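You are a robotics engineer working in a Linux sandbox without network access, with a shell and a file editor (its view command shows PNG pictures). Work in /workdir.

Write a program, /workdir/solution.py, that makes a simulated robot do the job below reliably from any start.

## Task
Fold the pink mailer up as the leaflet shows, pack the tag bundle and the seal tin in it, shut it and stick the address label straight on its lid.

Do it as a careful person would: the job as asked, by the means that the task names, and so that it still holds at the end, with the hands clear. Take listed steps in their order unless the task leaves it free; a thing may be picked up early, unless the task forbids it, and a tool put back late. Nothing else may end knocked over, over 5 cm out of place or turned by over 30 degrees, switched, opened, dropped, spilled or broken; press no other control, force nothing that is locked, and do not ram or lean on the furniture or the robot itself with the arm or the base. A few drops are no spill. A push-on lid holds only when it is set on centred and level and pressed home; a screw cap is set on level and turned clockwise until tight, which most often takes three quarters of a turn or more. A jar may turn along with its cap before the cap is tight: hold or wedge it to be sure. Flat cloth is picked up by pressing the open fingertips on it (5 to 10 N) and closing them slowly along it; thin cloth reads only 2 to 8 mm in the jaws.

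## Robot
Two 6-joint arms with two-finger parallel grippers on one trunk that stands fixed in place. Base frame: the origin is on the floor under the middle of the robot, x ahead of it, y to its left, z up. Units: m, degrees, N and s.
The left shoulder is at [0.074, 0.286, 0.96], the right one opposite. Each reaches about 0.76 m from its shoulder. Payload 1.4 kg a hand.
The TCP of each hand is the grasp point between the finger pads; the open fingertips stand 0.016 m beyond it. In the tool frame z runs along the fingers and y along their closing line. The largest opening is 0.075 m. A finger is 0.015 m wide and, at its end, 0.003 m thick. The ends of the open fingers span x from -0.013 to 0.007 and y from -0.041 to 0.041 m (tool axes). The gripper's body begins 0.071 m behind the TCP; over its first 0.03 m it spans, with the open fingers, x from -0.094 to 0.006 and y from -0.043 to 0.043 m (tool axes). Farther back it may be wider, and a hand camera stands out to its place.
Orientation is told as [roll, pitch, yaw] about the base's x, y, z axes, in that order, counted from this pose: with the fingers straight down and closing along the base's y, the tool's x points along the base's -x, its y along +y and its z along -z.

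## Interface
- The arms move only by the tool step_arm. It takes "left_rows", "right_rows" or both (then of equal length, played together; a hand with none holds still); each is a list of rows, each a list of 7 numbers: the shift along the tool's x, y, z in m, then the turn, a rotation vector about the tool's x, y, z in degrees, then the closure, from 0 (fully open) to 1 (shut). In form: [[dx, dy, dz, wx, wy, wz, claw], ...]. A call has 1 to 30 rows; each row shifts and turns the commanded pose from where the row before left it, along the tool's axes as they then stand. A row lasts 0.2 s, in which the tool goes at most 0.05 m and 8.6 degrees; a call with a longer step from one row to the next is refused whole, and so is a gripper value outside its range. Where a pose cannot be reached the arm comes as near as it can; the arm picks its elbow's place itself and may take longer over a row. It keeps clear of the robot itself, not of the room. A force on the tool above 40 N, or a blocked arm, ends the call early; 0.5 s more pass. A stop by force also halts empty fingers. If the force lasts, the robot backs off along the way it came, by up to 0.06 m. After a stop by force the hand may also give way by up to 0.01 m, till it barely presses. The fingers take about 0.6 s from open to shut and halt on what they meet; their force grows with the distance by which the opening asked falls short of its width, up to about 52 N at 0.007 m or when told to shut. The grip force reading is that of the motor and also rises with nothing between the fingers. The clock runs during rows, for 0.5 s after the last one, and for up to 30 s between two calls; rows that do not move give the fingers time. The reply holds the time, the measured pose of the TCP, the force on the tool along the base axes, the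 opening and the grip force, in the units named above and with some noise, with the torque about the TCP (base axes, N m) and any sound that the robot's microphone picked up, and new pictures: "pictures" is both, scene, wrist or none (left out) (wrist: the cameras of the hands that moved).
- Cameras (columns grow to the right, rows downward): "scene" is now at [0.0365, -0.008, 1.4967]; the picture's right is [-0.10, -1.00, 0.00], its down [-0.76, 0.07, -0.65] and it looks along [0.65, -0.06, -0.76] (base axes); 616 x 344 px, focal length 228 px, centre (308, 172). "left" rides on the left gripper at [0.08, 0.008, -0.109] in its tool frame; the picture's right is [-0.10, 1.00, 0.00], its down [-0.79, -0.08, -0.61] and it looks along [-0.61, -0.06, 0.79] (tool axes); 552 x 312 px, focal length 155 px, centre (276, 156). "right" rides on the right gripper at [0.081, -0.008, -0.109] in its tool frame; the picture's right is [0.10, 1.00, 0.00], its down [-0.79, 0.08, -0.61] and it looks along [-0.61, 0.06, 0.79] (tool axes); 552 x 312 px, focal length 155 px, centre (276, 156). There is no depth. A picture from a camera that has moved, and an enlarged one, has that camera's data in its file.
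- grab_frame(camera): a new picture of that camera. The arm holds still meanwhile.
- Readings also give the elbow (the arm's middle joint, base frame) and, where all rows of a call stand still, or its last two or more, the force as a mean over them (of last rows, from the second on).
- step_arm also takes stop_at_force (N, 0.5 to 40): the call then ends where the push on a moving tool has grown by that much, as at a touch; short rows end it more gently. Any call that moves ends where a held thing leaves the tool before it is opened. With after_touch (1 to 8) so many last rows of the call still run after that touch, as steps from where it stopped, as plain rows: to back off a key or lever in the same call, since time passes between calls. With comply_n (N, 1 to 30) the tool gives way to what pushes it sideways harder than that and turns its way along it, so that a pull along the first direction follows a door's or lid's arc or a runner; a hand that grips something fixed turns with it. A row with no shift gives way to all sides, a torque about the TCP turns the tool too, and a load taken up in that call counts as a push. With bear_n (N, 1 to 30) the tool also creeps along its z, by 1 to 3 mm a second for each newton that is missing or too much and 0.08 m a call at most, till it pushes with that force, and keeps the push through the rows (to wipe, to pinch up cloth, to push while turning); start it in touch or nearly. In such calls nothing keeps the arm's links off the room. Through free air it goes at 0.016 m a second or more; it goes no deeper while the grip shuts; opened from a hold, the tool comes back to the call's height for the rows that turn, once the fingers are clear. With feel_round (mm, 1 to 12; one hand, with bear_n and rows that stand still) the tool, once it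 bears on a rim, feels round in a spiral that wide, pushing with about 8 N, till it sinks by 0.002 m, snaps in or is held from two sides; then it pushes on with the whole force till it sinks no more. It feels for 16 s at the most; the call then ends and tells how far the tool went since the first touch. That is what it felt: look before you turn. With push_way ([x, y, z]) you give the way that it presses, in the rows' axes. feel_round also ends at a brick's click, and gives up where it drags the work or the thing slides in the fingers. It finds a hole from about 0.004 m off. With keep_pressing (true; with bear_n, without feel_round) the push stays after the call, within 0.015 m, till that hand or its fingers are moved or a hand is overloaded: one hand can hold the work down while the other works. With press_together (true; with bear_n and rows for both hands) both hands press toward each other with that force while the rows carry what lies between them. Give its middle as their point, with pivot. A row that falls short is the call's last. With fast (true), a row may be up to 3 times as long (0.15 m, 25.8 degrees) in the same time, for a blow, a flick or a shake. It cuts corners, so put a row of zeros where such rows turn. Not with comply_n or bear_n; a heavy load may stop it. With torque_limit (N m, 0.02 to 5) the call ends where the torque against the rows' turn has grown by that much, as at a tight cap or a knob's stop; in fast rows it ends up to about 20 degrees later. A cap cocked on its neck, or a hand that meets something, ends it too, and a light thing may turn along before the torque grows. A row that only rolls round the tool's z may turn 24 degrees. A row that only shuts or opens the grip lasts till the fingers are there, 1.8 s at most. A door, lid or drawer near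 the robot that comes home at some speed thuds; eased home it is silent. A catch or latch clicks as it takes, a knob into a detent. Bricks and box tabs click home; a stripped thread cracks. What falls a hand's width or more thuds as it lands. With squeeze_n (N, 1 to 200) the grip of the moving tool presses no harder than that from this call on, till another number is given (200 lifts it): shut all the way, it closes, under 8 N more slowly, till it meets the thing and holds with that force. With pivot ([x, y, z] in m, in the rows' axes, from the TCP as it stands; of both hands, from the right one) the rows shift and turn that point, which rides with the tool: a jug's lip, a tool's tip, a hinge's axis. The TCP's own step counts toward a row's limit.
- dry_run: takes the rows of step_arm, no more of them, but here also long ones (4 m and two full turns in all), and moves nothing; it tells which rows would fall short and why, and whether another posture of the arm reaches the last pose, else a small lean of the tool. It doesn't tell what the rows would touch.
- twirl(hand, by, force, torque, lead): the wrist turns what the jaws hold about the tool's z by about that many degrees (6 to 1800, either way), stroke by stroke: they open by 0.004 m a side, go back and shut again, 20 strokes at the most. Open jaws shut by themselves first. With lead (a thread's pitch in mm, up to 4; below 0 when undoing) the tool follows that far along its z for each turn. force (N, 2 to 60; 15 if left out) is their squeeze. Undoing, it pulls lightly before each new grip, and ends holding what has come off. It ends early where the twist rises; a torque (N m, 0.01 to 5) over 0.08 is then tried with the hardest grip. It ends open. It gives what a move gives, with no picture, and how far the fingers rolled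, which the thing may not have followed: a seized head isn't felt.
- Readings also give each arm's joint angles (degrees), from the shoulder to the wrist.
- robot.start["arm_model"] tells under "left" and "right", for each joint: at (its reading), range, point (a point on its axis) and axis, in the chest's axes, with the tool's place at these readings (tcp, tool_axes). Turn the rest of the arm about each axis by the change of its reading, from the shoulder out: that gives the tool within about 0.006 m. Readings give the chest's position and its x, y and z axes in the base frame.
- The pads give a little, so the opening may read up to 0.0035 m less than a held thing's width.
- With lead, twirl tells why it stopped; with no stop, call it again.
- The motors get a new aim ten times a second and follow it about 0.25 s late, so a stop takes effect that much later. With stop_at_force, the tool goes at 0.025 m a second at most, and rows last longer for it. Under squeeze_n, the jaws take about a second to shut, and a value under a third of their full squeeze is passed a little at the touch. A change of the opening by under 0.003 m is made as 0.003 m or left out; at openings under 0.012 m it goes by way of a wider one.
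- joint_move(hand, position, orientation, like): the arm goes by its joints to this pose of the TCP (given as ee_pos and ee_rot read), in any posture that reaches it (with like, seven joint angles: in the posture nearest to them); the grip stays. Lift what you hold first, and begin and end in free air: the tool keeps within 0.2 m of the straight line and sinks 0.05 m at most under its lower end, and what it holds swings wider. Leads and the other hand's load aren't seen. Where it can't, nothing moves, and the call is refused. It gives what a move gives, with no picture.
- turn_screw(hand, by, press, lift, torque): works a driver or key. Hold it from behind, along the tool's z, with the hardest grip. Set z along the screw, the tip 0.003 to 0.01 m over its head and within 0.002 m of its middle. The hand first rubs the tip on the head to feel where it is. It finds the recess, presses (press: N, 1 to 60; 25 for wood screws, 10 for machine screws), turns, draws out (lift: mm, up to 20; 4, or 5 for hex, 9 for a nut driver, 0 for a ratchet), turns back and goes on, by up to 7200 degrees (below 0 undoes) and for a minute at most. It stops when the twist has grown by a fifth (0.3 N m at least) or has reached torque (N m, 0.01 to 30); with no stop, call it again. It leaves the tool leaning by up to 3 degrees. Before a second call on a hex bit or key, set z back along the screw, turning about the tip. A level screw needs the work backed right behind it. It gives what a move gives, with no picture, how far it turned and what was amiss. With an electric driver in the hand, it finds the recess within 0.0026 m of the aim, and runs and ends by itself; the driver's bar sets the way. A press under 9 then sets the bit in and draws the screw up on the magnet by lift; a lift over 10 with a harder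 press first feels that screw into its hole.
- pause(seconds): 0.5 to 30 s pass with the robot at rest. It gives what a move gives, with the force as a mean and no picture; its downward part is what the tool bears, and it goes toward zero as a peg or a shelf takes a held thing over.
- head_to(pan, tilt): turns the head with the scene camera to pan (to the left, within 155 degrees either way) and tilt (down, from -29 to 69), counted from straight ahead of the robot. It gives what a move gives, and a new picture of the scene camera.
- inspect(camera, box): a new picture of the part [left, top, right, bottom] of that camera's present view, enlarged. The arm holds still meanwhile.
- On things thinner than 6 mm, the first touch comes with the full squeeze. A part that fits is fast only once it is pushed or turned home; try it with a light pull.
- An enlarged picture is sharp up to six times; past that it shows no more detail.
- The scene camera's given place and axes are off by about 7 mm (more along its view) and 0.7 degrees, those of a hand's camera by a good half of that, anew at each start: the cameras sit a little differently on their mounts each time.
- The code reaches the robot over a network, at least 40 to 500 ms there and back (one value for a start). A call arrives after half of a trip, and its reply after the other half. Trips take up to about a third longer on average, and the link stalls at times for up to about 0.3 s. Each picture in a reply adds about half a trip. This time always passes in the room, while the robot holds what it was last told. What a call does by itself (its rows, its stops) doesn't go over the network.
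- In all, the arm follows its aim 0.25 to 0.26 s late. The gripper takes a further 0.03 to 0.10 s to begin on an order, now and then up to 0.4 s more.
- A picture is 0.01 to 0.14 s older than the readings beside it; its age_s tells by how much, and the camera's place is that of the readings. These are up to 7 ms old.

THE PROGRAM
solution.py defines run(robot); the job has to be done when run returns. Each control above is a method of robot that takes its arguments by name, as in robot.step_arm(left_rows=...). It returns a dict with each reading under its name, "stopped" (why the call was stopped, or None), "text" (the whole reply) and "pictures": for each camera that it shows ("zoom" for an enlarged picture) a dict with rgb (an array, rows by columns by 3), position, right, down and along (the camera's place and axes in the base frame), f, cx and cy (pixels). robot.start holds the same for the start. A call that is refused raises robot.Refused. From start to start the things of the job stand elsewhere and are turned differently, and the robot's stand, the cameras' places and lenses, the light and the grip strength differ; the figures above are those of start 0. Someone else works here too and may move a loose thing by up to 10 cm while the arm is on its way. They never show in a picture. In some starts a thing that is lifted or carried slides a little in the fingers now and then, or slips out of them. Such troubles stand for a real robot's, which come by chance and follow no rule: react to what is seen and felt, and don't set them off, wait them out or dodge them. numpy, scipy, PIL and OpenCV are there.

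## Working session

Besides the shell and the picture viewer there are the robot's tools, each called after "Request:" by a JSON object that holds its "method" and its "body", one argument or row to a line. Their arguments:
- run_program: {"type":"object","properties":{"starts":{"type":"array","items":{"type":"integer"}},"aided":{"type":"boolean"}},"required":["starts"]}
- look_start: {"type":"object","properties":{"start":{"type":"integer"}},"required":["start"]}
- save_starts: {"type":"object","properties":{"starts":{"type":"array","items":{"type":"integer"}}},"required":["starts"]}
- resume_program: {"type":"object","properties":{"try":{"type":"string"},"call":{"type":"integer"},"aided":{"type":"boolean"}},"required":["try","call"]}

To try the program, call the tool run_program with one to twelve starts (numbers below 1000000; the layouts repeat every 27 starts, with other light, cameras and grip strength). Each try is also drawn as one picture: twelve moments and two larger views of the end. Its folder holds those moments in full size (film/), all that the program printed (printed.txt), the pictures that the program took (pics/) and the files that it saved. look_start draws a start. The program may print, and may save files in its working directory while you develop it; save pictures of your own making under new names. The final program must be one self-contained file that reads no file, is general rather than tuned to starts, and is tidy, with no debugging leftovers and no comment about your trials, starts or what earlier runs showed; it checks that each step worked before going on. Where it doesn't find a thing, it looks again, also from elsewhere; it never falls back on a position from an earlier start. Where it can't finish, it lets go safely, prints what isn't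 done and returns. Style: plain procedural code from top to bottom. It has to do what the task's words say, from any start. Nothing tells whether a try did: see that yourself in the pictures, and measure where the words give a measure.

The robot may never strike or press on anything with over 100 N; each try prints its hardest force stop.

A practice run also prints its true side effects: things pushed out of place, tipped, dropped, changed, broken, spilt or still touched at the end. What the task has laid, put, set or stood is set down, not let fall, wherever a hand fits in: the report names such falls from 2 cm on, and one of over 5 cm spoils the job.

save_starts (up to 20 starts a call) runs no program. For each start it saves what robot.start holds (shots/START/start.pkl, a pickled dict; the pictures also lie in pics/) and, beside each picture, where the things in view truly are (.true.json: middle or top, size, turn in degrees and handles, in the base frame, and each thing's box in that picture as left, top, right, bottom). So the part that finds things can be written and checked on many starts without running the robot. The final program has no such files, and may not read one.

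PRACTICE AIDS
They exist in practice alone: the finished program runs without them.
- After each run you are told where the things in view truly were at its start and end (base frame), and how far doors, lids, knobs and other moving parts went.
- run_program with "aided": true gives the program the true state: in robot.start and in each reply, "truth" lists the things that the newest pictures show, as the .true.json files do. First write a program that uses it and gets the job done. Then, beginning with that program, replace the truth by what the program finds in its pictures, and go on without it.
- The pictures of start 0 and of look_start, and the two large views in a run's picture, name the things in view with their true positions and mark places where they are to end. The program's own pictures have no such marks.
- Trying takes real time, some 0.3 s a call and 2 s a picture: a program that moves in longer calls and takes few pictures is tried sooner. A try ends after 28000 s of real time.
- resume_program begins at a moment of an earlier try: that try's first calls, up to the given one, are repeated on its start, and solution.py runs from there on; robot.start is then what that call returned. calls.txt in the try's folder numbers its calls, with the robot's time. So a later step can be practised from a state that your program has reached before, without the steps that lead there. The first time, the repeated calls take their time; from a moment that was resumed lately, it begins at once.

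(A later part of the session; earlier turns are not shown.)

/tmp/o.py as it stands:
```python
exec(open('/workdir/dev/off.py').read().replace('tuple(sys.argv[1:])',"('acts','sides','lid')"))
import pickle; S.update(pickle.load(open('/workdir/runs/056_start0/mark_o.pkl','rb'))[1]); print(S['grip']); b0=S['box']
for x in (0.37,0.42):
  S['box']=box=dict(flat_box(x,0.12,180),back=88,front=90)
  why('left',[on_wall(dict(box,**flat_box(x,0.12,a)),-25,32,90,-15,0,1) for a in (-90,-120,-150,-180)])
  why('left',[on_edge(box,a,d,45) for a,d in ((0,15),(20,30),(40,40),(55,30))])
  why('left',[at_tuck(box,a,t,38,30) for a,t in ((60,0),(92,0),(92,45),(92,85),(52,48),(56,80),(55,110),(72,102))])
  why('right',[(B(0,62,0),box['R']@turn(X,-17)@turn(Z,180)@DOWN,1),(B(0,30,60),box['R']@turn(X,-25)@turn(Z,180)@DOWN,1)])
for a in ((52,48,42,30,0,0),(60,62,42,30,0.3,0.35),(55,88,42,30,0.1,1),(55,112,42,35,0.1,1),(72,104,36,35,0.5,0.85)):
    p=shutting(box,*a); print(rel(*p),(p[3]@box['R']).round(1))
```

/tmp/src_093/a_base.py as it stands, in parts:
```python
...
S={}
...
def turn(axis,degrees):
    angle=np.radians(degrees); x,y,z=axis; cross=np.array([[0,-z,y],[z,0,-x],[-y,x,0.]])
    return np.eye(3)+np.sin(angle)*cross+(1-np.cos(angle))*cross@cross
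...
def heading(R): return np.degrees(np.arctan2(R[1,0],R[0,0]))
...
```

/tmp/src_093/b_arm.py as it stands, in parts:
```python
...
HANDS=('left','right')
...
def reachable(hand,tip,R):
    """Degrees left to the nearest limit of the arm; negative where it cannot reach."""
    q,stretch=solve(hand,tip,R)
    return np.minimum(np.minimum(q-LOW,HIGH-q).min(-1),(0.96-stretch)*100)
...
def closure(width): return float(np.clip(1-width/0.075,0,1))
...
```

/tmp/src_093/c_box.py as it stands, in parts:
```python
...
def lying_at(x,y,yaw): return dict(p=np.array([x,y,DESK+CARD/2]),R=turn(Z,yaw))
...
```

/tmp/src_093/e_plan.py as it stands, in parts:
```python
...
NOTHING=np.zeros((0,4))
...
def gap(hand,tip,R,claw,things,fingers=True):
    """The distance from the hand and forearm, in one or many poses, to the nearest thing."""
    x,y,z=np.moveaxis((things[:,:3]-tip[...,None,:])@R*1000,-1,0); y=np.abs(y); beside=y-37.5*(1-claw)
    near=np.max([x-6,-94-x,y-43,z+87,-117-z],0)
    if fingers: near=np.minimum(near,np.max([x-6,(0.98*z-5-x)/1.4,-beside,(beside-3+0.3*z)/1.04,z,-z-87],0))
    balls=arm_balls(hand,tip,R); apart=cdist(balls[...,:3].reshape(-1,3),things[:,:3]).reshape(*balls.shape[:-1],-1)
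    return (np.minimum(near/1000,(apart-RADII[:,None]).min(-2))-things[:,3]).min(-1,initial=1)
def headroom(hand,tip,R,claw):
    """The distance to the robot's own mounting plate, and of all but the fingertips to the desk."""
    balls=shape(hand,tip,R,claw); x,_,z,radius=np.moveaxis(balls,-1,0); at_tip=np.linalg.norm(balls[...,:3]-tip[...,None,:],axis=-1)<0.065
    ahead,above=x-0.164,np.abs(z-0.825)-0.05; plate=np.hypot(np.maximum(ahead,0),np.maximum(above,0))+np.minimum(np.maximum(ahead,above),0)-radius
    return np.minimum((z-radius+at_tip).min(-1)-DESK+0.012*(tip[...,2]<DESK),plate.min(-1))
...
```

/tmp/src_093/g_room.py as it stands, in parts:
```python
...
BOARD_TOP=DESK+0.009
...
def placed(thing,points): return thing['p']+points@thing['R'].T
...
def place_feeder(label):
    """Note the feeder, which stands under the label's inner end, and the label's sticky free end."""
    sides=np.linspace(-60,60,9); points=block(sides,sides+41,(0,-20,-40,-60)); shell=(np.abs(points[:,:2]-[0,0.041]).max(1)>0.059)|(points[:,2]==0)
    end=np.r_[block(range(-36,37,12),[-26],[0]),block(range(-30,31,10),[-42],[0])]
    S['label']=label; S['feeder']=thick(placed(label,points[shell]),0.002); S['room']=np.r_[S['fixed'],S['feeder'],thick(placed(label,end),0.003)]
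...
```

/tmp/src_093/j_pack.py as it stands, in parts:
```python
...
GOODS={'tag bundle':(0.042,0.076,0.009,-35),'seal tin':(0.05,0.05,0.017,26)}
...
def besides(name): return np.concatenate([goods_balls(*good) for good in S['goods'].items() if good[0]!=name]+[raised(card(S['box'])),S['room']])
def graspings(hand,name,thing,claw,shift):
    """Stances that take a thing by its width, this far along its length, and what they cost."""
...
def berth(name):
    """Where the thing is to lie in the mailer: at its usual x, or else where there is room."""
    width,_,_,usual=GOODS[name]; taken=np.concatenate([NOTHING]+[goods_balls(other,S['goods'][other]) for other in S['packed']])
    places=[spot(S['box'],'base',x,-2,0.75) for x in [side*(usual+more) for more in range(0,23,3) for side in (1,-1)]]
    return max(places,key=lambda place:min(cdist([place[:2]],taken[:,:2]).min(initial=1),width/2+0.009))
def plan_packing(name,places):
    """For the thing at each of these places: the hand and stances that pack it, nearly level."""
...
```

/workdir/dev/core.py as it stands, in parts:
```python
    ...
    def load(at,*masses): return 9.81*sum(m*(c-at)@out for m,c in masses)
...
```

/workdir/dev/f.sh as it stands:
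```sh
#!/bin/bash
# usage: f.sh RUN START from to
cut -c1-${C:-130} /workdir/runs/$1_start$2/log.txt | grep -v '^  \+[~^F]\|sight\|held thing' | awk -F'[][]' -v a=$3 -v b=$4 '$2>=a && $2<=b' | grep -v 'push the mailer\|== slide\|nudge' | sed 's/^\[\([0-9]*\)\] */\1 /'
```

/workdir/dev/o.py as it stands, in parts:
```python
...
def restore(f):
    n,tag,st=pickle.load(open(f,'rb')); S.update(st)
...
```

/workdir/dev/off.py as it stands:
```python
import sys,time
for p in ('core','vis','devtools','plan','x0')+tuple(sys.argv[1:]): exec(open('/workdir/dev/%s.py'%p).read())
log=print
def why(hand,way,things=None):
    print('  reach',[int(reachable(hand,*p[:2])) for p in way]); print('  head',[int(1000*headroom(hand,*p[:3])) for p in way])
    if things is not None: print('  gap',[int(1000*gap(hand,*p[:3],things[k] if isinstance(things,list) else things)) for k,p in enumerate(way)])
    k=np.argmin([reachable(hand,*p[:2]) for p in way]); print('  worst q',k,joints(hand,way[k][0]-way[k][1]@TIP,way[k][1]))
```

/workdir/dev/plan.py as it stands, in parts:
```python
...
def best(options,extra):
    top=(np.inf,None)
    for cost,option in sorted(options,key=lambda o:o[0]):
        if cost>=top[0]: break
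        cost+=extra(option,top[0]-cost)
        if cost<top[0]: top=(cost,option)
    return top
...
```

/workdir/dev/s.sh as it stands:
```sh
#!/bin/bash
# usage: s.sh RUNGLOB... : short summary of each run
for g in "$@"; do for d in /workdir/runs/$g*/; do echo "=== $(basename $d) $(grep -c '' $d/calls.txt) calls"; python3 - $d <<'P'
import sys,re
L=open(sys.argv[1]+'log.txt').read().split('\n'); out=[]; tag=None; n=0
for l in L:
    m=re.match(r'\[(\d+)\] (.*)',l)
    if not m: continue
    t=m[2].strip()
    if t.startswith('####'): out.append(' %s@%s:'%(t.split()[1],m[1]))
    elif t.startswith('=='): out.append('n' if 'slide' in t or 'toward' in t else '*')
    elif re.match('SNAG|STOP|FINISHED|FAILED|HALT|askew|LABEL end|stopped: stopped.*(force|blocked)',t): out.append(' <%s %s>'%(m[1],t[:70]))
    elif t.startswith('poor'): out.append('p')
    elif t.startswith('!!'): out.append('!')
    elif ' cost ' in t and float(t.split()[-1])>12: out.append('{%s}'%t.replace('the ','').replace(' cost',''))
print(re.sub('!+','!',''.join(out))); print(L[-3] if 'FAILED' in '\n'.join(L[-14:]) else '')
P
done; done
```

```bash
cd /workdir; dev/s.sh 094 095 | cut -c1-500
```

```text
=== 094_start16 634 calls
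 lid@495:*pp curl@521:*pp label@571:*np press@627: <633 stopped: stopped in row 5 (left hand): the force on the tool passed it> <633 STOP []> <633 FAILED ^^^^^^^^^^^^^^^^^^^^^^^^^^^^^^^^^^^^^^^^^^^^^^^^^^^^^^^^^^^^^^^>
RuntimeError: the arms were stopped: stopped in row 5 (left hand): the force on the tool passed its limit at 40 N (the readings are from after the stop); the commanded pose is now the measured one
=== 095_start15 596 calls
 lid@543:*p <549 SNAG the finger missed the lid>*p <559 SNAG the finger missed the lid> curl@563:*! <567 STOP ['right hand out of reach, approached as far as the arm can: row > <567 SNAG the arms were stopped: out of reach>! <569 STOP ['left hand out of reach, approached as far as the arm can: row 1>! <571 STOP ['left hand out of reach, approached as far as the arm can: row 1>! <573 STOP ['left hand out of reach, approached as far as the arm can: row 1> <575 STOP ['right hand out of reach, appro
RuntimeError: could not tuck the lid in
```

```bash
cd /workdir; C=140 dev/f.sh 094 16 495 700 | sed 's/ \(RFE\|LFE\|RBE\|LBE\|RR\|LR\|RL\|LL\|RW\|LW\) [0-9]*//g'; C=170 dev/f.sh 095 15 543 570 | sed 's/ \(RFE\|LFE\|RBE\|LBE\|RR\|LR\|RL\|LL\|RW\|LW\) [0-9]*//g'; ls runs/094_start16/v6* runs/095_start15/v5*; grep "\[63[0-3]\]" runs/094_start16/raw.txt | cut -c1-300
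```

```text
495 resumed 1109.4 1109.7
495 #### lid  t=1109 real=1433
495 == crease the lid
500 lid left lag [-1 -2 -2] push 0.0
501 poor look 0.64 T(380 137 752 178 t1)  lid 46/52 tuck 6/0 RG 90 LG 88/94
501 look (390 130 176 t0) 0.64 T(380 137 752 178 t1)  lid 46/52 tuck 6/0 RG 90 LG 88/94
506 hold right lag [ 1 -3  3] push 12.0
507 peek T(378 129 751 176 t0)  front 90 back 91 lid 88 RG 90 LG 88
514 peek T(378 123 751 177 t0)  front 91 back 91 lid 86 tuck 72 RG 90 LG 88
520 poor look 0.57 T(378 123 751 177 t0)  lid 55/60 tuck 37/27 RG 90 LG ?/95
521 look (389 116 175 t0) 0.76 T(378 123 751 177 t0)  lid 55 tuck 37 RG 90 LG ?/95
521 #### curl  t=1166 real=1527
521 == tuck the lid in
530 curl left lag [ 3 -9  1] push 3.1
531 peek T(378 122 751 178 t0)  front 91 back 90 lid 53 tuck 116 RG 90 LG 88
538 poor look 0.57 T(377 122 751 178 t0)  lid 55/62 tuck 68/62 RG 90 LG ?/95
539 look (388 114 176 t0) 0.77 T(377 122 751 178 t0)  lid 55 tuck 68 RG 90 LG ?/95
548 tuck left lag [-2  0  1] push 1.5
549 peek T(377 120 751 177 t0)  front 91 back 90 lid 56 tuck 85 RG 90 LG 88
550 tuck left lag [-4 -2  0] push 2.5
551 peek T(376 120 751 178 t0)  front 91 back 90 lid 54 tuck 118 RG 90 LG 88
552 tuck left lag [-4 -2  2] push 2.5
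553 peek T(376 120 751 178 t0)  front 91 back 90 lid 62 tuck 116 RG 90 LG 88
554 tuck left lag [-4  0  3] push 2.2
555 peek T(376 120 751 178 t0)  front 91 back 90 lid 69 tuck 109 RG 90 LG 88
556 tuck left lag [-4 -1  2] push 1.8
557 peek T(376 120 751 178 t0)  front 91 back 90 lid 71 tuck 103 RG 90 LG 88
558 tuck left lag [-1 -1  2] push 1.0
559 peek T(376 121 751 178 t0)  front 90 back 90 lid 74 tuck 101 RG 90 LG 88
560 tuck left lag [-1  0  4] push 2.0
561 peek T(376 121 751 178 t0)  front 90 back 91 lid 83 tuck 96 RG 90 LG 88
562 tuck left lag [-1  2  5] push 4.0
563 peek T(376 121 751 178 t0)  front 90 back 91 lid 91 tuck 88 RG 90 LG 88
564 tuck left lag [-1  3  6] push 10.0
565 peek T(376 121 751 178 t0)  front 90 back 91 lid 92 tuck 88 RG 90 LG 88
570 poor look 0.62 T(376 121 751 178 t0)  lid 91 tuck 88 RG 90 LG ?/95
571 look (386 114 176 t0) 0.62 T(376 121 751 178 t0)  lid 91 tuck 88 RG 90 LG ?/95
571 #### label  t=1256 real=1645
572 == stick the label on
580 label here 6.4 there 2.9 (array([0.44 , 0.11 , 0.751]), np.float64(156.4305411264999))
580 == turn the lid toward the label
592 look (460 131 168 t0) 0.73 T(451 141 751 170 t0)  lid 91 tuck 88 RG 89 LG ?/95
592 take the label cost 1.7
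592 pinch left [65  0 -1] [ 0.453 -0.853 -0.259]
603 pinch left lag [2 3 2] push 0.0
604 opening 0.0
605 pinch T(451 141 751 170 t0)  back 91
607 poor look 0.29 T(451 141 751 170 t0)  lid ?/93 tuck ?/90 RG ?/90 LG ?/95
607 look (445 101 149 t0) 0.29 T(451 141 751 170 t0)  lid ?/93 tuck ?/90 RG ?/90 LG ?/95
607 lay the label cost 0.6
607 pin the label down cost 0.0
613 LABEL held [26. 32. 97.] yaw -18.0 tilt 26 [0.829, 0.867]
614 lay left lag [ 0 -3 -2] push 0.0
615 LABEL laid [24. 28. 64.] yaw -20.0 tilt 3 [0.809, 0.821]
620 hold right lag [ 0 -2  2] push 10.0
626 look (460 131 168 t0) 0.72 T(451 141 751 170 t0)  lid 91 tuck 88 RG 89 LG ?/92
627 #### press  t=1371 real=1801
628 press the label on cost 0.0
633 stopped: stopped in row 5 (left hand): the force on the tool passed its limit at 40 N (the readings
633 STOP []
633 FAILED ^^^^^^^^^^^^^^^^^^^^^^^^^^^^^^^^^^^^^^^^^^^^^^^^^^^^^^^^^^^^^^^^^^^^^^^^^^^^^^^^^^^^^^^^^^^^^^^^^^^^^^^^^^^^^^^^^^^^^
543 resumed 1190.6 1190.7
543 #### lid  t=1191 real=1609
543 == crease the lid
548 lid left lag [ -1 -17 -23] push 0.0
549 poor look 0.51 T(396 126 755 174 t4)  lid 28/38 tuck 32/22 RG 82 LG 87/92
549 look (393 135 174 t0) 0.51 T(396 126 755 174 t4)  lid 28/38 tuck 32/22 RG 82 LG 87/92
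549 SNAG the finger missed the lid
553 look (390 134 175 t0) 0.78 T(396 128 751 173 t0)  lid 2/8 tuck 15/10 RG 82 LG ?/87
553 == crease the lid
558 lid left lag [ -4 -14 -23] push 0.0
559 poor look 0.47 T(396 128 757 173 t6)  lid 28/40 tuck 71/44 RG 82 LG 87
559 look (392 136 175 t0) 0.47 T(396 128 757 173 t6)  lid 28/40 tuck 71/44 RG 82 LG 87
559 SNAG the finger missed the lid
563 look (390 134 175 t0) 0.79 T(396 127 751 173 t0)  lid 3/9 tuck 37/32 RG 82 LG ?/88
563 #### curl  t=1233 real=1671
563 == tuck the lid in
563 !! reach left [0.39  0.154 0.959] -9.97866583590718 0.2207350938133193
564 !! reach left [0.389 0.142 0.949] -9.339523700982994 0.21186233384345957
567 STOP ['right hand out of reach, approached as far as the arm can: row 29 (row 29: the arm would meet the other arm; short by 0.017 m and 4.0 degrees)']
567 SNAG the arms were stopped: out of reach
567 !! reach left [0.417 0.121 0.938] -1.7099625898902246 0.20592838493189974
568 SHORT row 1: the arm would meet the other arm; short by 0.005 m and 0.0 deg
568 !! reach left [0.415 0.115 0.987] -21.712690371944987 0.21785955232744444
569 STOP ['left hand out of reach, approached as far as the arm can: row 1 (row 1: the arm would meet the other arm; short by 0.025 m and 5.0 degrees)']
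569 !! reach left [0.417 0.121 0.938] -1.7796405370647648 0.20620783446759006
570 SHORT row 1: the arm would meet the other arm; short by 0.005 m and 0.0 deg
570 !! reach left [0.415 0.115 0.988] -22.12503187537338 0.216855089865066
runs/094_start16/v605_023_pinch.jpg
runs/094_start16/v607_024_look.jpg
runs/094_start16/v613_025_held.jpg
runs/094_start16/v615_026_laid.jpg
runs/094_start16/v626_027_look.jpg
runs/094_start16/v627_028_sight.jpg
runs/094_start16/v628_029_sight.jpg
runs/095_start15/v549_001_look.jpg
runs/095_start15/v553_002_look.jpg
runs/095_start15/v559_003_look.jpg
runs/095_start15/v563_004_look.jpg
runs/095_start15/v580_005_look.jpg
runs/095_start15/v595_006_look.jpg
[630] F [7, 3] step_arm []
[631] F [5, 3] step_arm []
[632] F [5, 4] step_arm []
[633] F [0, 1] step_arm ['stops so far: 1, the hardest at 40 N', 'stopped in row 5 (left hand): the force on the tool passed its limit at 40 N (the readings are from after the stop); the commanded pose is now the mea']
```

```bash
cd /workdir; f(){ awk -F'[][]' -v a=$2 -v b=$3 '$2>=a && $2<=b' runs/093_start$1/log.txt | grep -v "poor look\|address label\|peek" | sed 's/array//; s/  */ /g; s/\. / /g' | cut -c1-130; echo; }; f 13 376 384; f 21 383 400; f 7 466 530; f 4 511 560
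```

```text
[377] look (386 151 -88 t0) 0.75 T(389 143 751 -90 t0) lid -9 LG 12/16
[377] #### tag t=980 real=1673
[378] sight tag bundle [343 233 760.] 78 0.11 (([ 602., -255., 768.]), 5.0, 0)
[378] == pack the tag bundle
[382] sight tag bundle [ 810 -367 759.] 82 0.98 (([ 602., -255., 768.]), 5.0, 0)
[382] sight seal tin [ 616 -319 776.] 0 1.94 (([ 609., -332., 767.]), 5.0, 0)
[382] direct inf slide inf
[382] pack the tag bundle cost inf
[382] SNAG found no room to pack the tag bundle

[383] look (399 203 -90 t0) 0.74 T(411 197 751 -91 t0) lid -15 LG 18/27
[383] #### tag t=859 real=1543
[384] sight tag bundle [360 240 760.] 91 0.14 (([645., -75., 768.]), 109.0, 0)
[384] == pack the tag bundle
[384] == move the mailer into place
[384] move the mailer cost 0.0
[388] grip left front [-0.025 -0.088 0 ] opening 0.0013
[394] look (399 141 -87 t0) 0.66 T(410 134 751 -88 t0) lid -15 LG 18/25
[398] sight tag bundle [637 -68 768.] 108 0.97 (([645., -75., 768.]), 109.0, 0)
[398] sight seal tin [704 -43 776.] 0 1.83 (([718., -50., 767.]), 109.0, 0)
[398] direct 107.0 slide 61.1
[398] slide the tag bundle cost 61.1
[398] SNAG found no room to slide the tag bundle

[466] look (371 165 -94 t0) 0.70 T(370 157 751 -96 t0) lid -12 LG 15/20
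[466] #### tag t=954 real=1596
[467] sight tag bundle [336 199 760.] 110 0.09 (([ 506., -145., 768.]), -171.0, 0)
[467] == pack the tag bundle
[471] sight tag bundle [ 513 -136 768.] 10 0.96 (([ 506., -145., 768.]), -171.0, 0)
[471] sight seal tin [497 -63 776.] 0 1.79 (([495., -69., 767.]), -171.0, 0)
[471] direct 23.3 slide 12.2
[471] slide the tag bundle cost 12.2
[477] hold right lag [2 1 1] push 4.0
[481] slide right lag [ 0 1 -2] push 5.2
[488] sight tag bundle [ 510 -139 768.] 10 0.99 (([ 504., -146., 768.]), -172.0, 0)
[488] sight seal tin [498 -72 776.] 0 1.20 (([495., -69., 767.]), -171.0, 0)
[488] direct 24.2 slide 11.8
[488] slide the tag bundle cost 11.8
[494] hold right lag [5 0 0] push 4.0
[498] slide right lag [1 1 0] push 3.2
[505] sight tag bundle [ 509 -136 768.] 10 0.96 (([ 504., -146., 768.]), -172.0, 0)
[505] sight seal tin [496 -62 776.] 0 1.83 (([495., -69., 767.]), -171.0, 0)
[505] direct 23.0 slide 11.8
[505] slide the tag bundle cost 11.8
[511] hold right lag [3 1 3] push 4.0
[515] slide right lag [1 0 0] push 2.9
[522] sight tag bundle [ 507 -137 768.] 10 0.96 (([ 502., -147., 768.]), -172.0, 0)
[522] sight seal tin [496 -62 776.] 0 1.85 (([495., -69., 767.]), -171.0, 0)
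[522] direct 23.9 slide 11.8
[522] slide the tag bundle cost 11.8
[528] hold right lag [1 0 3] push 4.0

[511] sight tag bundle [417 173 760.] 23 0.94 (([411., 172., 761.]), 23.0, 0)
[511] #### sea t=1206 real=1955
[512] sight seal tin [367 126 768.] 0 0.00 (([ 712., -161., 767.]), 81.0, 0)
[512] == pack the seal tin
[513] sight tag bundle [417 173 760.] 23 0.94 (([411., 172., 761.]), 23.0, 0)
[517] sight seal tin [ 711 -161 776.] 0 1.89 (([ 712., -161., 767.]), 81.0, 0)
[517] direct 27.8 slide 10.0
[517] slide the seal tin cost 10.0
[522] hold right lag [-1 8 8] push 4.0
[526] slide right lag [-1 2 1] push 1.5
[532] sight seal tin [ 709 -162 776.] 0 1.85 (([ 710., -163., 767.]), 82.0, 0)
[532] direct 25.2 slide 10.2
[532] slide the seal tin cost 10.2
[538] hold right lag [-1 7 7] push 4.0
[542] slide right lag [0 2 2] push 1.2
[549] sight seal tin [ 710 -163 776.] 0 1.89 (([ 710., -163., 767.]), 82.0, 0)
[549] direct 26.1 slide 10.2
[549] slide the seal tin cost 10.2
[555] hold right lag [0 6 8] push 4.0
[559] slide right lag [0 4 7] push 0.2
```

```bash
cd /workdir; cat src/g_room.py
```

```text
#= Finding the things on the desk
BOARD_TOP=DESK+0.009
FEEDER_TOP=BOARD_TOP+0.075
def rectangle(left,right,near,far): return np.array([(left,near),(right,near),(right,far),(left,far)])/1000
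def disc(radius): return np.array([turn(Z,a)[:2,0] for a in range(0,360,15)])*radius/1000
def grid(centre,half,cell,z):
    steps=np.arange(-round(half/cell),round(half/cell)+1)*cell
    return np.dstack(np.broadcast_arrays(centre[0]+steps[:,None],centre[1]+steps,z))
def overhead(cam,image,points):
    """What an image of this camera shows at a grid of points."""
    uv=project(cam,points).astype('f4'); fine=np.linalg.norm(uv[len(uv)//2,1+len(uv)//2]-uv[len(uv)//2,len(uv)//2])
    return cv2.remap(blur(image.astype('f4'),max(0.3,fine/2.5)),uv,None,cv2.INTER_LINEAR)
def stencil(outline,hole,yaw,cell,size):
    """A kernel that averages over an outline, without its hole."""
    mask=np.zeros((2*size+1,2*size+1),'u1')
    for corners,value in ((outline,255),(hole,0)):
        if corners is not None: cv2.fillPoly(mask,[np.round(((corners@turn(Z,yaw)[:2,:2].T/cell*(1-0.5*cell/np.abs(corners).max())+size)[:,::-1])*16).astype('i4')],value,cv2.LINE_AA,4)
    return (mask/mask.sum()).astype('f4')
def colours(cam):
    """Maps of the white, pale, dark and teal parts of a picture, whatever the light."""
    red,blue,light=tints(cam['rgb']); wood=cam['wood']>0.5
    warmth,usual=(np.percentile((red-blue)[wood],70),np.median(light[wood])) if wood.mean()>0.03 else (0.38,115)
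    white=ramp(warmth-red+blue,0.2,0.34)*ramp(light/usual,0.8,1.25)*(1-cam['pink'])
    pale=ramp(-red-blue,-0.14,-0.09)*ramp(red,-0.06,0)*(1-cam['wood'])*ramp(light/usual,0.4,0.7)
    return dict(white=white,pale=pale,dark=ramp(-light/usual,-0.85,-0.6),teal=ramp(-red,0.02,0.14)*ramp(-blue,-0.16,-0.08))
# Each thing's symmetry, and its looks from above as (colour, weight, outline, hole).
LOOKS={'label':(360,[('white',1,rectangle(-30,30,-42.5,42.5),None),('white',-0.6,rectangle(-38,38,-50,50),rectangle(-30,30,-42.5,42.5)),('dark',0.7,rectangle(-58,58,-16,98),rectangle(-32,32,-44,44))]),
'tag bundle':(180,[('white',1.3,rectangle(-38,38,-21,21),None),('white',-1.3,rectangle(-46,46,-29,29),rectangle(-38,38,-21,21))]),
'seal tin':(1,[('teal',2.2,disc(21),None),('teal',-2.2,disc(32),disc(23))])}
LOOKS['stuck label']=(180,[(colour,1.3*np.sign(weight),*area) for colour,weight,*area in LOOKS['label'][1][:2]])
LOOKS['packed tag bundle']=(180,[('pale',*layer[1:]) for layer in LOOKS['tag bundle'][1]])
def search(name,cam,centre,half,cell,yaws):
    layers=LOOKS[name][1]; size=int(max(np.linalg.norm(layer[2],axis=1).max() for layer in layers)/cell)+2; points=grid(centre,half+size*cell,cell,centre[2])
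    maps=colours(cam); views={colour:overhead(cam,maps[colour],points) for colour,*_ in layers}; points=points[size:-size,size:-size]; options=[]
    for yaw in yaws:
        score=sum(weight*cv2.matchTemplate(views[colour],stencil(outline,hole,yaw,cell,size),cv2.TM_CCORR) for colour,weight,outline,hole in layers)
        score=blur(score,0.002/cell); options.append((-score.max(),dict(p=points.reshape(-1,3)[score.argmax()],R=turn(Z,yaw),score=score.max())))
    return cheapest(options)[1]
def locate(name,cam,centre,half):
    """The place near centre that looks most like this thing, with a score near 1 if it is there."""
    symmetry=LOOKS[name][0]; rough=search(name,cam,centre,half,0.003,range(0,symmetry,10))
    return search(name,cam,rough['p'],0.008,0.001,heading(rough['R'])+np.arange(-9,10,1.5)*(symmetry>1) if symmetry>1 else [0])
def placed(thing,points): return thing['p']+points@thing['R'].T
def block(xs,ys,zs): return np.array([(x,y,z) for x in xs for y in ys for z in zs],float)/1000
def place_feeder(label):
    """Note the feeder, which stands under the label's inner end, and the label's sticky free end."""
    sides=np.linspace(-60,60,9); points=block(sides,sides+41,(0,-20,-40,-60)); shell=(np.abs(points[:,:2]-[0,0.041]).max(1)>0.059)|(points[:,2]==0)
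    end=np.r_[block(range(-36,37,12),[-26],[0]),block(range(-30,31,10),[-42],[0])]
    S['label']=label; S['feeder']=thick(placed(label,points[shell]),0.002); S['room']=np.r_[S['fixed'],S['feeder'],thick(placed(label,end),0.003)]
def front_edge(cam):
    """The desk's front edge, as its inward normal and that normal's product with its points."""
    light=tints(cam['rgb'])[2]; top=cam['wood']*ramp(light/np.median(light[cam['wood']>0.5]),0.55,0.75)
    points=grid((0.45,0),0.45,0.002,DESK)[50:250,50::3]; wood,pink=overhead(cam,top,points),overhead(cam,cam['pink'],points); found=[]
    for j in range(wood.shape[1]):
        i=np.argmax(np.convolve(wood[:,j],np.ones(15)/15,'valid')>0.8)
        if i>10 and pink[i-10:i+5,j].mean()<0.2 and wood[i-10:i-4,j].max()<0.3: found.append(points[i+8,j]-X*0.002*(wood[i-6:i+9,j].sum()-0.5))
    if len(found)<12: raise RuntimeError('found no edge of the desk')
    found=np.array(found); pairs=np.random.default_rng(0).integers(len(found),size=(200,2))
    normals=[unit(np.cross(found[max(pair)]-found[min(pair)],Z)) for pair in pairs if pair[0]!=pair[1]]; starts=[found[a] for a,b in pairs if a!=b]
    on_line=max((np.abs((found-start)@normal)<0.003 for normal,start in zip(normals,starts)),key=np.sum)
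    slope,at=np.polyfit(found[on_line,1],found[on_line,0],1); normal=unit([1,-slope,0])
    # A dark moulding carries the top on beyond the veneer.
    return normal,normal[0]*at-0.057
def inside_edge(points): return points@S['edge'][0]-S['edge'][1]
def on_board(points,margin=0.):
    local=(points-S['label']['p'])@S['label']['R']
    return (np.abs(local[...,0])<0.087-margin)&(np.abs(local[...,1]+0.045)<0.162-margin)
def map_desk(cam):
    """Note how much room each place on the desk has, and where things stand in the hands' way."""
    points=grid((0.4,0),0.7,0.005,DESK); label=S['label']
    bare=(overhead(cam,cam['wood'],points)>0.4)|(overhead(cam,cv2.dilate(silhouette(frames(S['box']),cam),np.ones((7,7))),points)>0.1)|(inside_edge(points)<0.2)
    clutter=cv2.morphologyEx((~bare).astype('u1'),cv2.MORPH_OPEN,np.ones((4,4)))>0
    # The board's things hide the desk behind them, but nothing stands there.
    shade=np.zeros(cam['pink'].shape,'u1'); corners=placed(label,np.r_[block((-90,90),(-210,120),(-84,-55)),block((-65,65),(-45,105),[0])])
    cv2.fillConvexPoly(shade,cv2.convexHull(project(cam,corners).astype('i4')),1); clutter&=overhead(cam,cv2.dilate(shade,np.ones((5,5))),points)<0.1
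    S['space']=distance_transform_edt(~(clutter|on_board(points)))*0.005
    rim=points[(np.abs(distance_transform_edt(clutter)-3)<0.5)&(np.abs(points[...,1])<0.62)&(points[...,0]<0.82)]; rim=rim[np.unique(np.round(rim/0.035),axis=0,return_index=True)[1]]
    S['fixed']=np.concatenate([thick(rim+Z*z+X*0.2*z,0.02) for z in (0.02,0.07,0.12,0.17,0.22)])
    place_feeder(label)
def space(places):
    """The distance to the nearest thing on the desk, from places given as x + iy."""
    return sample(S['space'],np.stack([places.imag+0.7,places.real+0.3],-1)/0.005)
def snapshot(centre=None,half=0.):
    """A picture of the head camera: all of it, or enlarged to what lies within half of centre."""
    if centre is None: picture=S['robot'].grab_frame(camera='scene')['pictures']['scene']
    else: picture=enlarged(centre,half)
    cam=shifted(camera(picture),*S['head flaw'])
    return prepared(dict(cam,robot=robot_in(cam)))
def robot_in(cam):
    """A generous mask of where the arms and their mounting plate show in a picture."""
    mask=np.zeros(cam['rgb'].shape[:2],'u1'); cv2.fillConvexPoly(mask,project(cam,block((60,160),(-450,450),[865])[[0,1,3,2]]).astype('i4'),1)
    for hand in HANDS:
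        balls=shape(hand,*where(hand),S[hand]['claw']); sizes=cam['f']*(balls[:,3]*1.4+0.016)/np.maximum((balls[:,:3]-cam['p'])@cam['R'][:,2],0.1)
        for (u,v),size in zip(np.clip(project(cam,balls[:,:3]),-9999,9999),sizes): cv2.circle(mask,(int(u),int(v)),int(size),1,-1)
    return mask
def enlarged(centre,half):
    cam=S['head']; height,width=cam['rgb'].shape[:2]; tall=np.clip(cam['f']*half/((centre-cam['p'])@cam['R'][:,2]),height/12,height/2); size=np.array([tall*width/height,tall])
    middle=np.clip(project(cam,centre),size,[width,height]-size)
    return S['robot'].inspect(camera='scene',box=[int(v) for v in (*(middle-size),*(middle+size))])['pictures']['zoom']
def middle_of(box,cam):
    """Where to point the head camera, and how widely, to see all of the mailer."""
    points=card(box)[:,:3]; uv=project(cam,points); low,high=uv.min(0),uv.max(0); depth=(box['p']-cam['p'])@cam['R'][:,2]
    return cam['p']+depth*cam['R']@[*((low+high)/2-cam['centre'])/cam['f'],1],max((high-low)*[0.56,1])/2*depth/cam['f']+0.045
def find_mailer(box,cam):
    """Where on the desk a mailer in this state lies, from a wide picture."""
    points=grid((0.42,0.05),0.5,0.005,DESK); pink=cv2.morphologyEx((overhead(cam,cam['pink'],points)>0.5).astype('u1'),cv2.MORPH_OPEN,np.ones((5,5)))
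    count,patches,sizes,_=cv2.connectedComponentsWithStats(pink)
    if count<2: raise RuntimeError('cannot see the mailer')
    centre=points[patches==1+sizes[1:,cv2.CC_STAT_AREA].argmax()].mean(0); box=dict(box,p=box['p']*Z+centre*[1,1,0])
    options=[refined(state,cam,[0.03,0.03,8,0.01]+[0.01]*len(CREASES),(6,4,3))[0] for state in best_places(box,cam,0.16,range(0,360,5))[:6]]
    return max(options,key=lambda state:likeness(state,cam))
```

```bash
cd /workdir; cat > dev/lay.py <<'P'
exec(open('/workdir/dev/o.py').read())
def layout_state(k,goods=True):
    restore('/workdir/runs/093_start0/mark_tag.pkl'); S['goods']={}; S['packed']=set()
    T={}
    for f in glob.glob('/workdir/shots/%d/pics/*.true.json'%k):
        j=json.load(open(f)); T.update({t['name']:t for t in (j if isinstance(j,list) else j['things'])})
    S['fixed']=NOTHING
    for f in sorted(glob.glob('/workdir/runs/*_start%d/mark_back.pkl'%k))[-1:]:
        st=pickle.load(open(f,'rb'))[2]; S.update({n:st[n] for n in ('fixed','space','edge') if n in st})
    L=T.get('address label'); B=T.get('swap goods board'); F=T.get('label feeder')
    label=dict(p=np.array(L['centre']),R=turn(Z,L['yaw'])); place_feeder(label)
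    for name,d in (('tag bundle',0.09),('seal tin',0.167)):
        t=T.get(name); p=np.array(t['centre']) if t else placed(label,np.array([0,-d,0])); S['goods'][name]=dict(p=np.r_[p[:2],BOARD_TOP],R=turn(Z,t['yaw'] if t else L['yaw']),score=1)
    S['box']=dict(S['box'],**lying_at(0.395,0.14,-86))
P
python3 - <<'P'
exec(open('/workdir/dev/lay.py').read())
for k in range(27):
    try: layout_state(k)
    except Exception as e: print(k,'err',e); continue
    out='%2d yaw %4d '%(k,heading(S['label']['R']))
    for name in GOODS:
        th=S['goods'][name]; w,l,*_=GOODS[name]; best={}
        for hand in HANDS:
            o=[]
            for shift in ((-0.016,0,0.016) if l>w else (0,)):
                t,a,c=graspings(hand,name,th,closure(w+0.016),shift)
                if len(c): i=c.argmin(); o.append((c[i],t[i],a[i]))
            best[hand]=min(o,key=lambda x:x[0]) if o else (np.inf,)
        hand=min(best,key=lambda h:best[h][0]); b=best[hand]
        d=plan_packing(name,[th])[0]
        out+='| %s (%3d,%4d) direct %5.1f pick %s %5.1f'%(name[:3],*(th['p'][:2]*1000),d[0],hand[0],b[0])
        if len(b)>1: out+=' r%3d h%3d g%3d lean%3d '%(min(reachable(hand,b[1]+u*Z,b[2]) for u in (0,.08)),1000*headroom(hand,b[1],b[2],closure(w+.016)),1000*min(gap(hand,b[1]+u*Z,b[2],closure(w+.016),besides(name)) for u in (0,.03,.08)),np.degrees(np.arccos(-b[2][2,2])))
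        if name=='tag bundle': S['goods'][name]=dict(th,p=berth(name),R=S['box']['R']@turn(Z,90)); S['packed'].add(name)
    print(out)
P
```

```text
 0 yaw  -18 | tag (436,-348) direct  13.1 pick r   4.5 r 11 h 33 g  8 lean 17 | sea (412,-421) direct   4.4 pick r   0.0 r 28 h 45 g 61 lean  0 
 1 yaw   33 | tag (532,-260) direct  13.2 pick r   5.1 r 28 h 57 g  7 lean 24 | sea (574,-325) direct   4.4 pick r   0.1 r 12 h 56 g 23 lean 15 
 2 yaw   75 | tag (546,-283) direct  20.1 pick r   1.6 r 16 h 17 g  9 lean 37 | sea (621,-303) direct   6.4 pick r   1.1 r 21 h 61 g 27 lean 29 
 3 yaw -165 | tag (405,-216) direct  17.1 pick r   4.0 r  7 h 34 g  7 lean 15 | sea (386,-141) direct   3.2 pick r   0.0 r 22 h 45 g 28 lean  0 
 4 yaw   81 | tag (636,-149) direct  57.0 pick r  11.8 r 11 h 15 g  2 lean 38 | sea (712,-161) direct  31.6 pick r  12.3 r  3 h 29 g 17 lean 45 
 5 yaw   19 | tag (563,-299) direct  13.5 pick r   5.4 r 47 h 58 g  8 lean 31 | sea (589,-372) direct   4.4 pick r   0.2 r 12 h 23 g 63 lean 30 
 6 yaw   38 | tag (627,-156) direct  20.6 pick r   6.1 r 15 h 47 g  9 lean 38 | sea (675,-216) direct   9.9 pick r   2.4 r 12 h 42 g 20 lean 37 
 7 yaw -171 | tag (506,-145) direct  16.0 pick r   4.9 r 39 h 57 g  7 lean 24 | sea (495, -69) direct   4.4 pick r   0.0 r 11 h 51 g 18 lean  7 
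 8 yaw -178 | tag (485,-161) direct  17.0 pick r   5.4 r 56 h 58 g  8 lean 31 | sea (483, -84) direct   4.4 pick r   0.0 r 16 h 45 g 15 lean  0 
 9 yaw   29 | tag (529,-296) direct  13.2 pick r   5.1 r 29 h 57 g  7 lean 24 | sea (567,-363) direct   4.4 pick r   0.1 r 13 h 56 g 60 lean 15 
10 yaw -106 | tag (446,-170) direct  16.7 pick r   4.5 r 24 h 27 g 10 lean 24 | sea (372,-149) direct   3.2 pick r   0.0 r 22 h 45 g 31 lean  0 
11 err 'NoneType' object is not subscriptable
12 yaw   19 | tag (427,-334) direct  12.8 pick r   4.9 r 12 h 38 g  6 lean 12 | sea (451,-407) direct   4.4 pick r   0.0 r 24 h 45 g 61 lean  0 
13 yaw    5 | tag (602,-255) direct  13.2 pick r   5.2 r 45 h 58 g  8 lean 31 | sea (609,-332) direct   4.4 pick r   0.3 r 13 h 60 g 60 lean 22 
14 yaw  -75 | tag (464,-236) direct  13.6 pick r   1.8 r 33 h 17 g  8 lean 37 | sea (389,-255) direct   4.4 pick r   0.0 r 36 h 45 g 61 lean  0 
15 yaw   47 | tag (515,-269) direct  13.0 pick r   2.0 r 13 h 17 g 13 lean 37 | sea (571,-322) direct   4.4 pick r   0.1 r 16 h 56 g 22 lean 15 
16 yaw  144 | tag (495,-273) direct  16.1 pick r   2.4 r  9 h 17 g 14 lean 37 | sea (540,-211) direct   4.4 pick r   0.0 r 15 h 45 g 16 lean  0 
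17 yaw  -12 | tag (535,-347) direct  12.6 pick r   4.9 r 45 h 57 g  7 lean 24 | sea (519,-422) direct   4.4 pick r   0.0 r 14 h 45 g 16 lean  0 
18 yaw  -24 | tag (552,-371) direct  13.6 pick r   5.5 r 64 h 58 g  8 lean 31 | sea (521,-442) direct   4.4 pick r   0.0 r 13 h 45 g 28 lean  0 
19 yaw    8 | tag (532,-232) direct  13.8 pick r   5.5 r 61 h 58 g  8 lean 31 | sea (543,-309) direct   4.4 pick r   0.0 r 13 h 45 g 16 lean  0 
20 yaw   53 | tag (469,-272) direct  13.6 pick r   2.0 r 13 h 17 g  8 lean 37 | sea (530,-318) direct   4.4 pick r   0.0 r 14 h 45 g 49 lean  0 
21 yaw  109 | tag (645, -75) direct 122.8 pick l  56.6 r  3 h  9 g-11 lean 53 | sea (718, -50) direct 167.6 pick r  79.2 r -1 h  9 g-19 lean 53 
22 yaw   20 | tag (648,-170) direct  16.5 pick r   6.2 r 23 h 47 g  9 lean 38 | sea (675,-242) direct   9.9 pick r   2.4 r 14 h 42 g 43 lean 37 
23 yaw  122 | tag (588,-210) direct  36.4 pick r   2.5 r 15 h 16 g  8 lean 37 | sea (653,-169) direct   9.9 pick r   2.4 r 12 h 42 g 20 lean 37 
24 yaw  163 | tag (670,-143) direct  40.9 pick r  11.9 r  3 h 28 g  7 lean 45 | sea (693, -69) direct  45.2 pick r  18.0 r 20 h  9 g 16 lean 53 
25 yaw -177 | tag (457,-258) direct  16.0 pick r   4.9 r 52 h 57 g  8 lean 24 | sea (454,-181) direct   4.4 pick r   0.0 r 19 h 45 g 29 lean  0 
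26 yaw   87 | tag (648,-276) direct  91.8 pick r  32.0 r  6 h 15 g -7 lean 38 | sea (725,-280) direct  45.2 pick r  18.0 r 10 h  9 g 12 lean 53 
```

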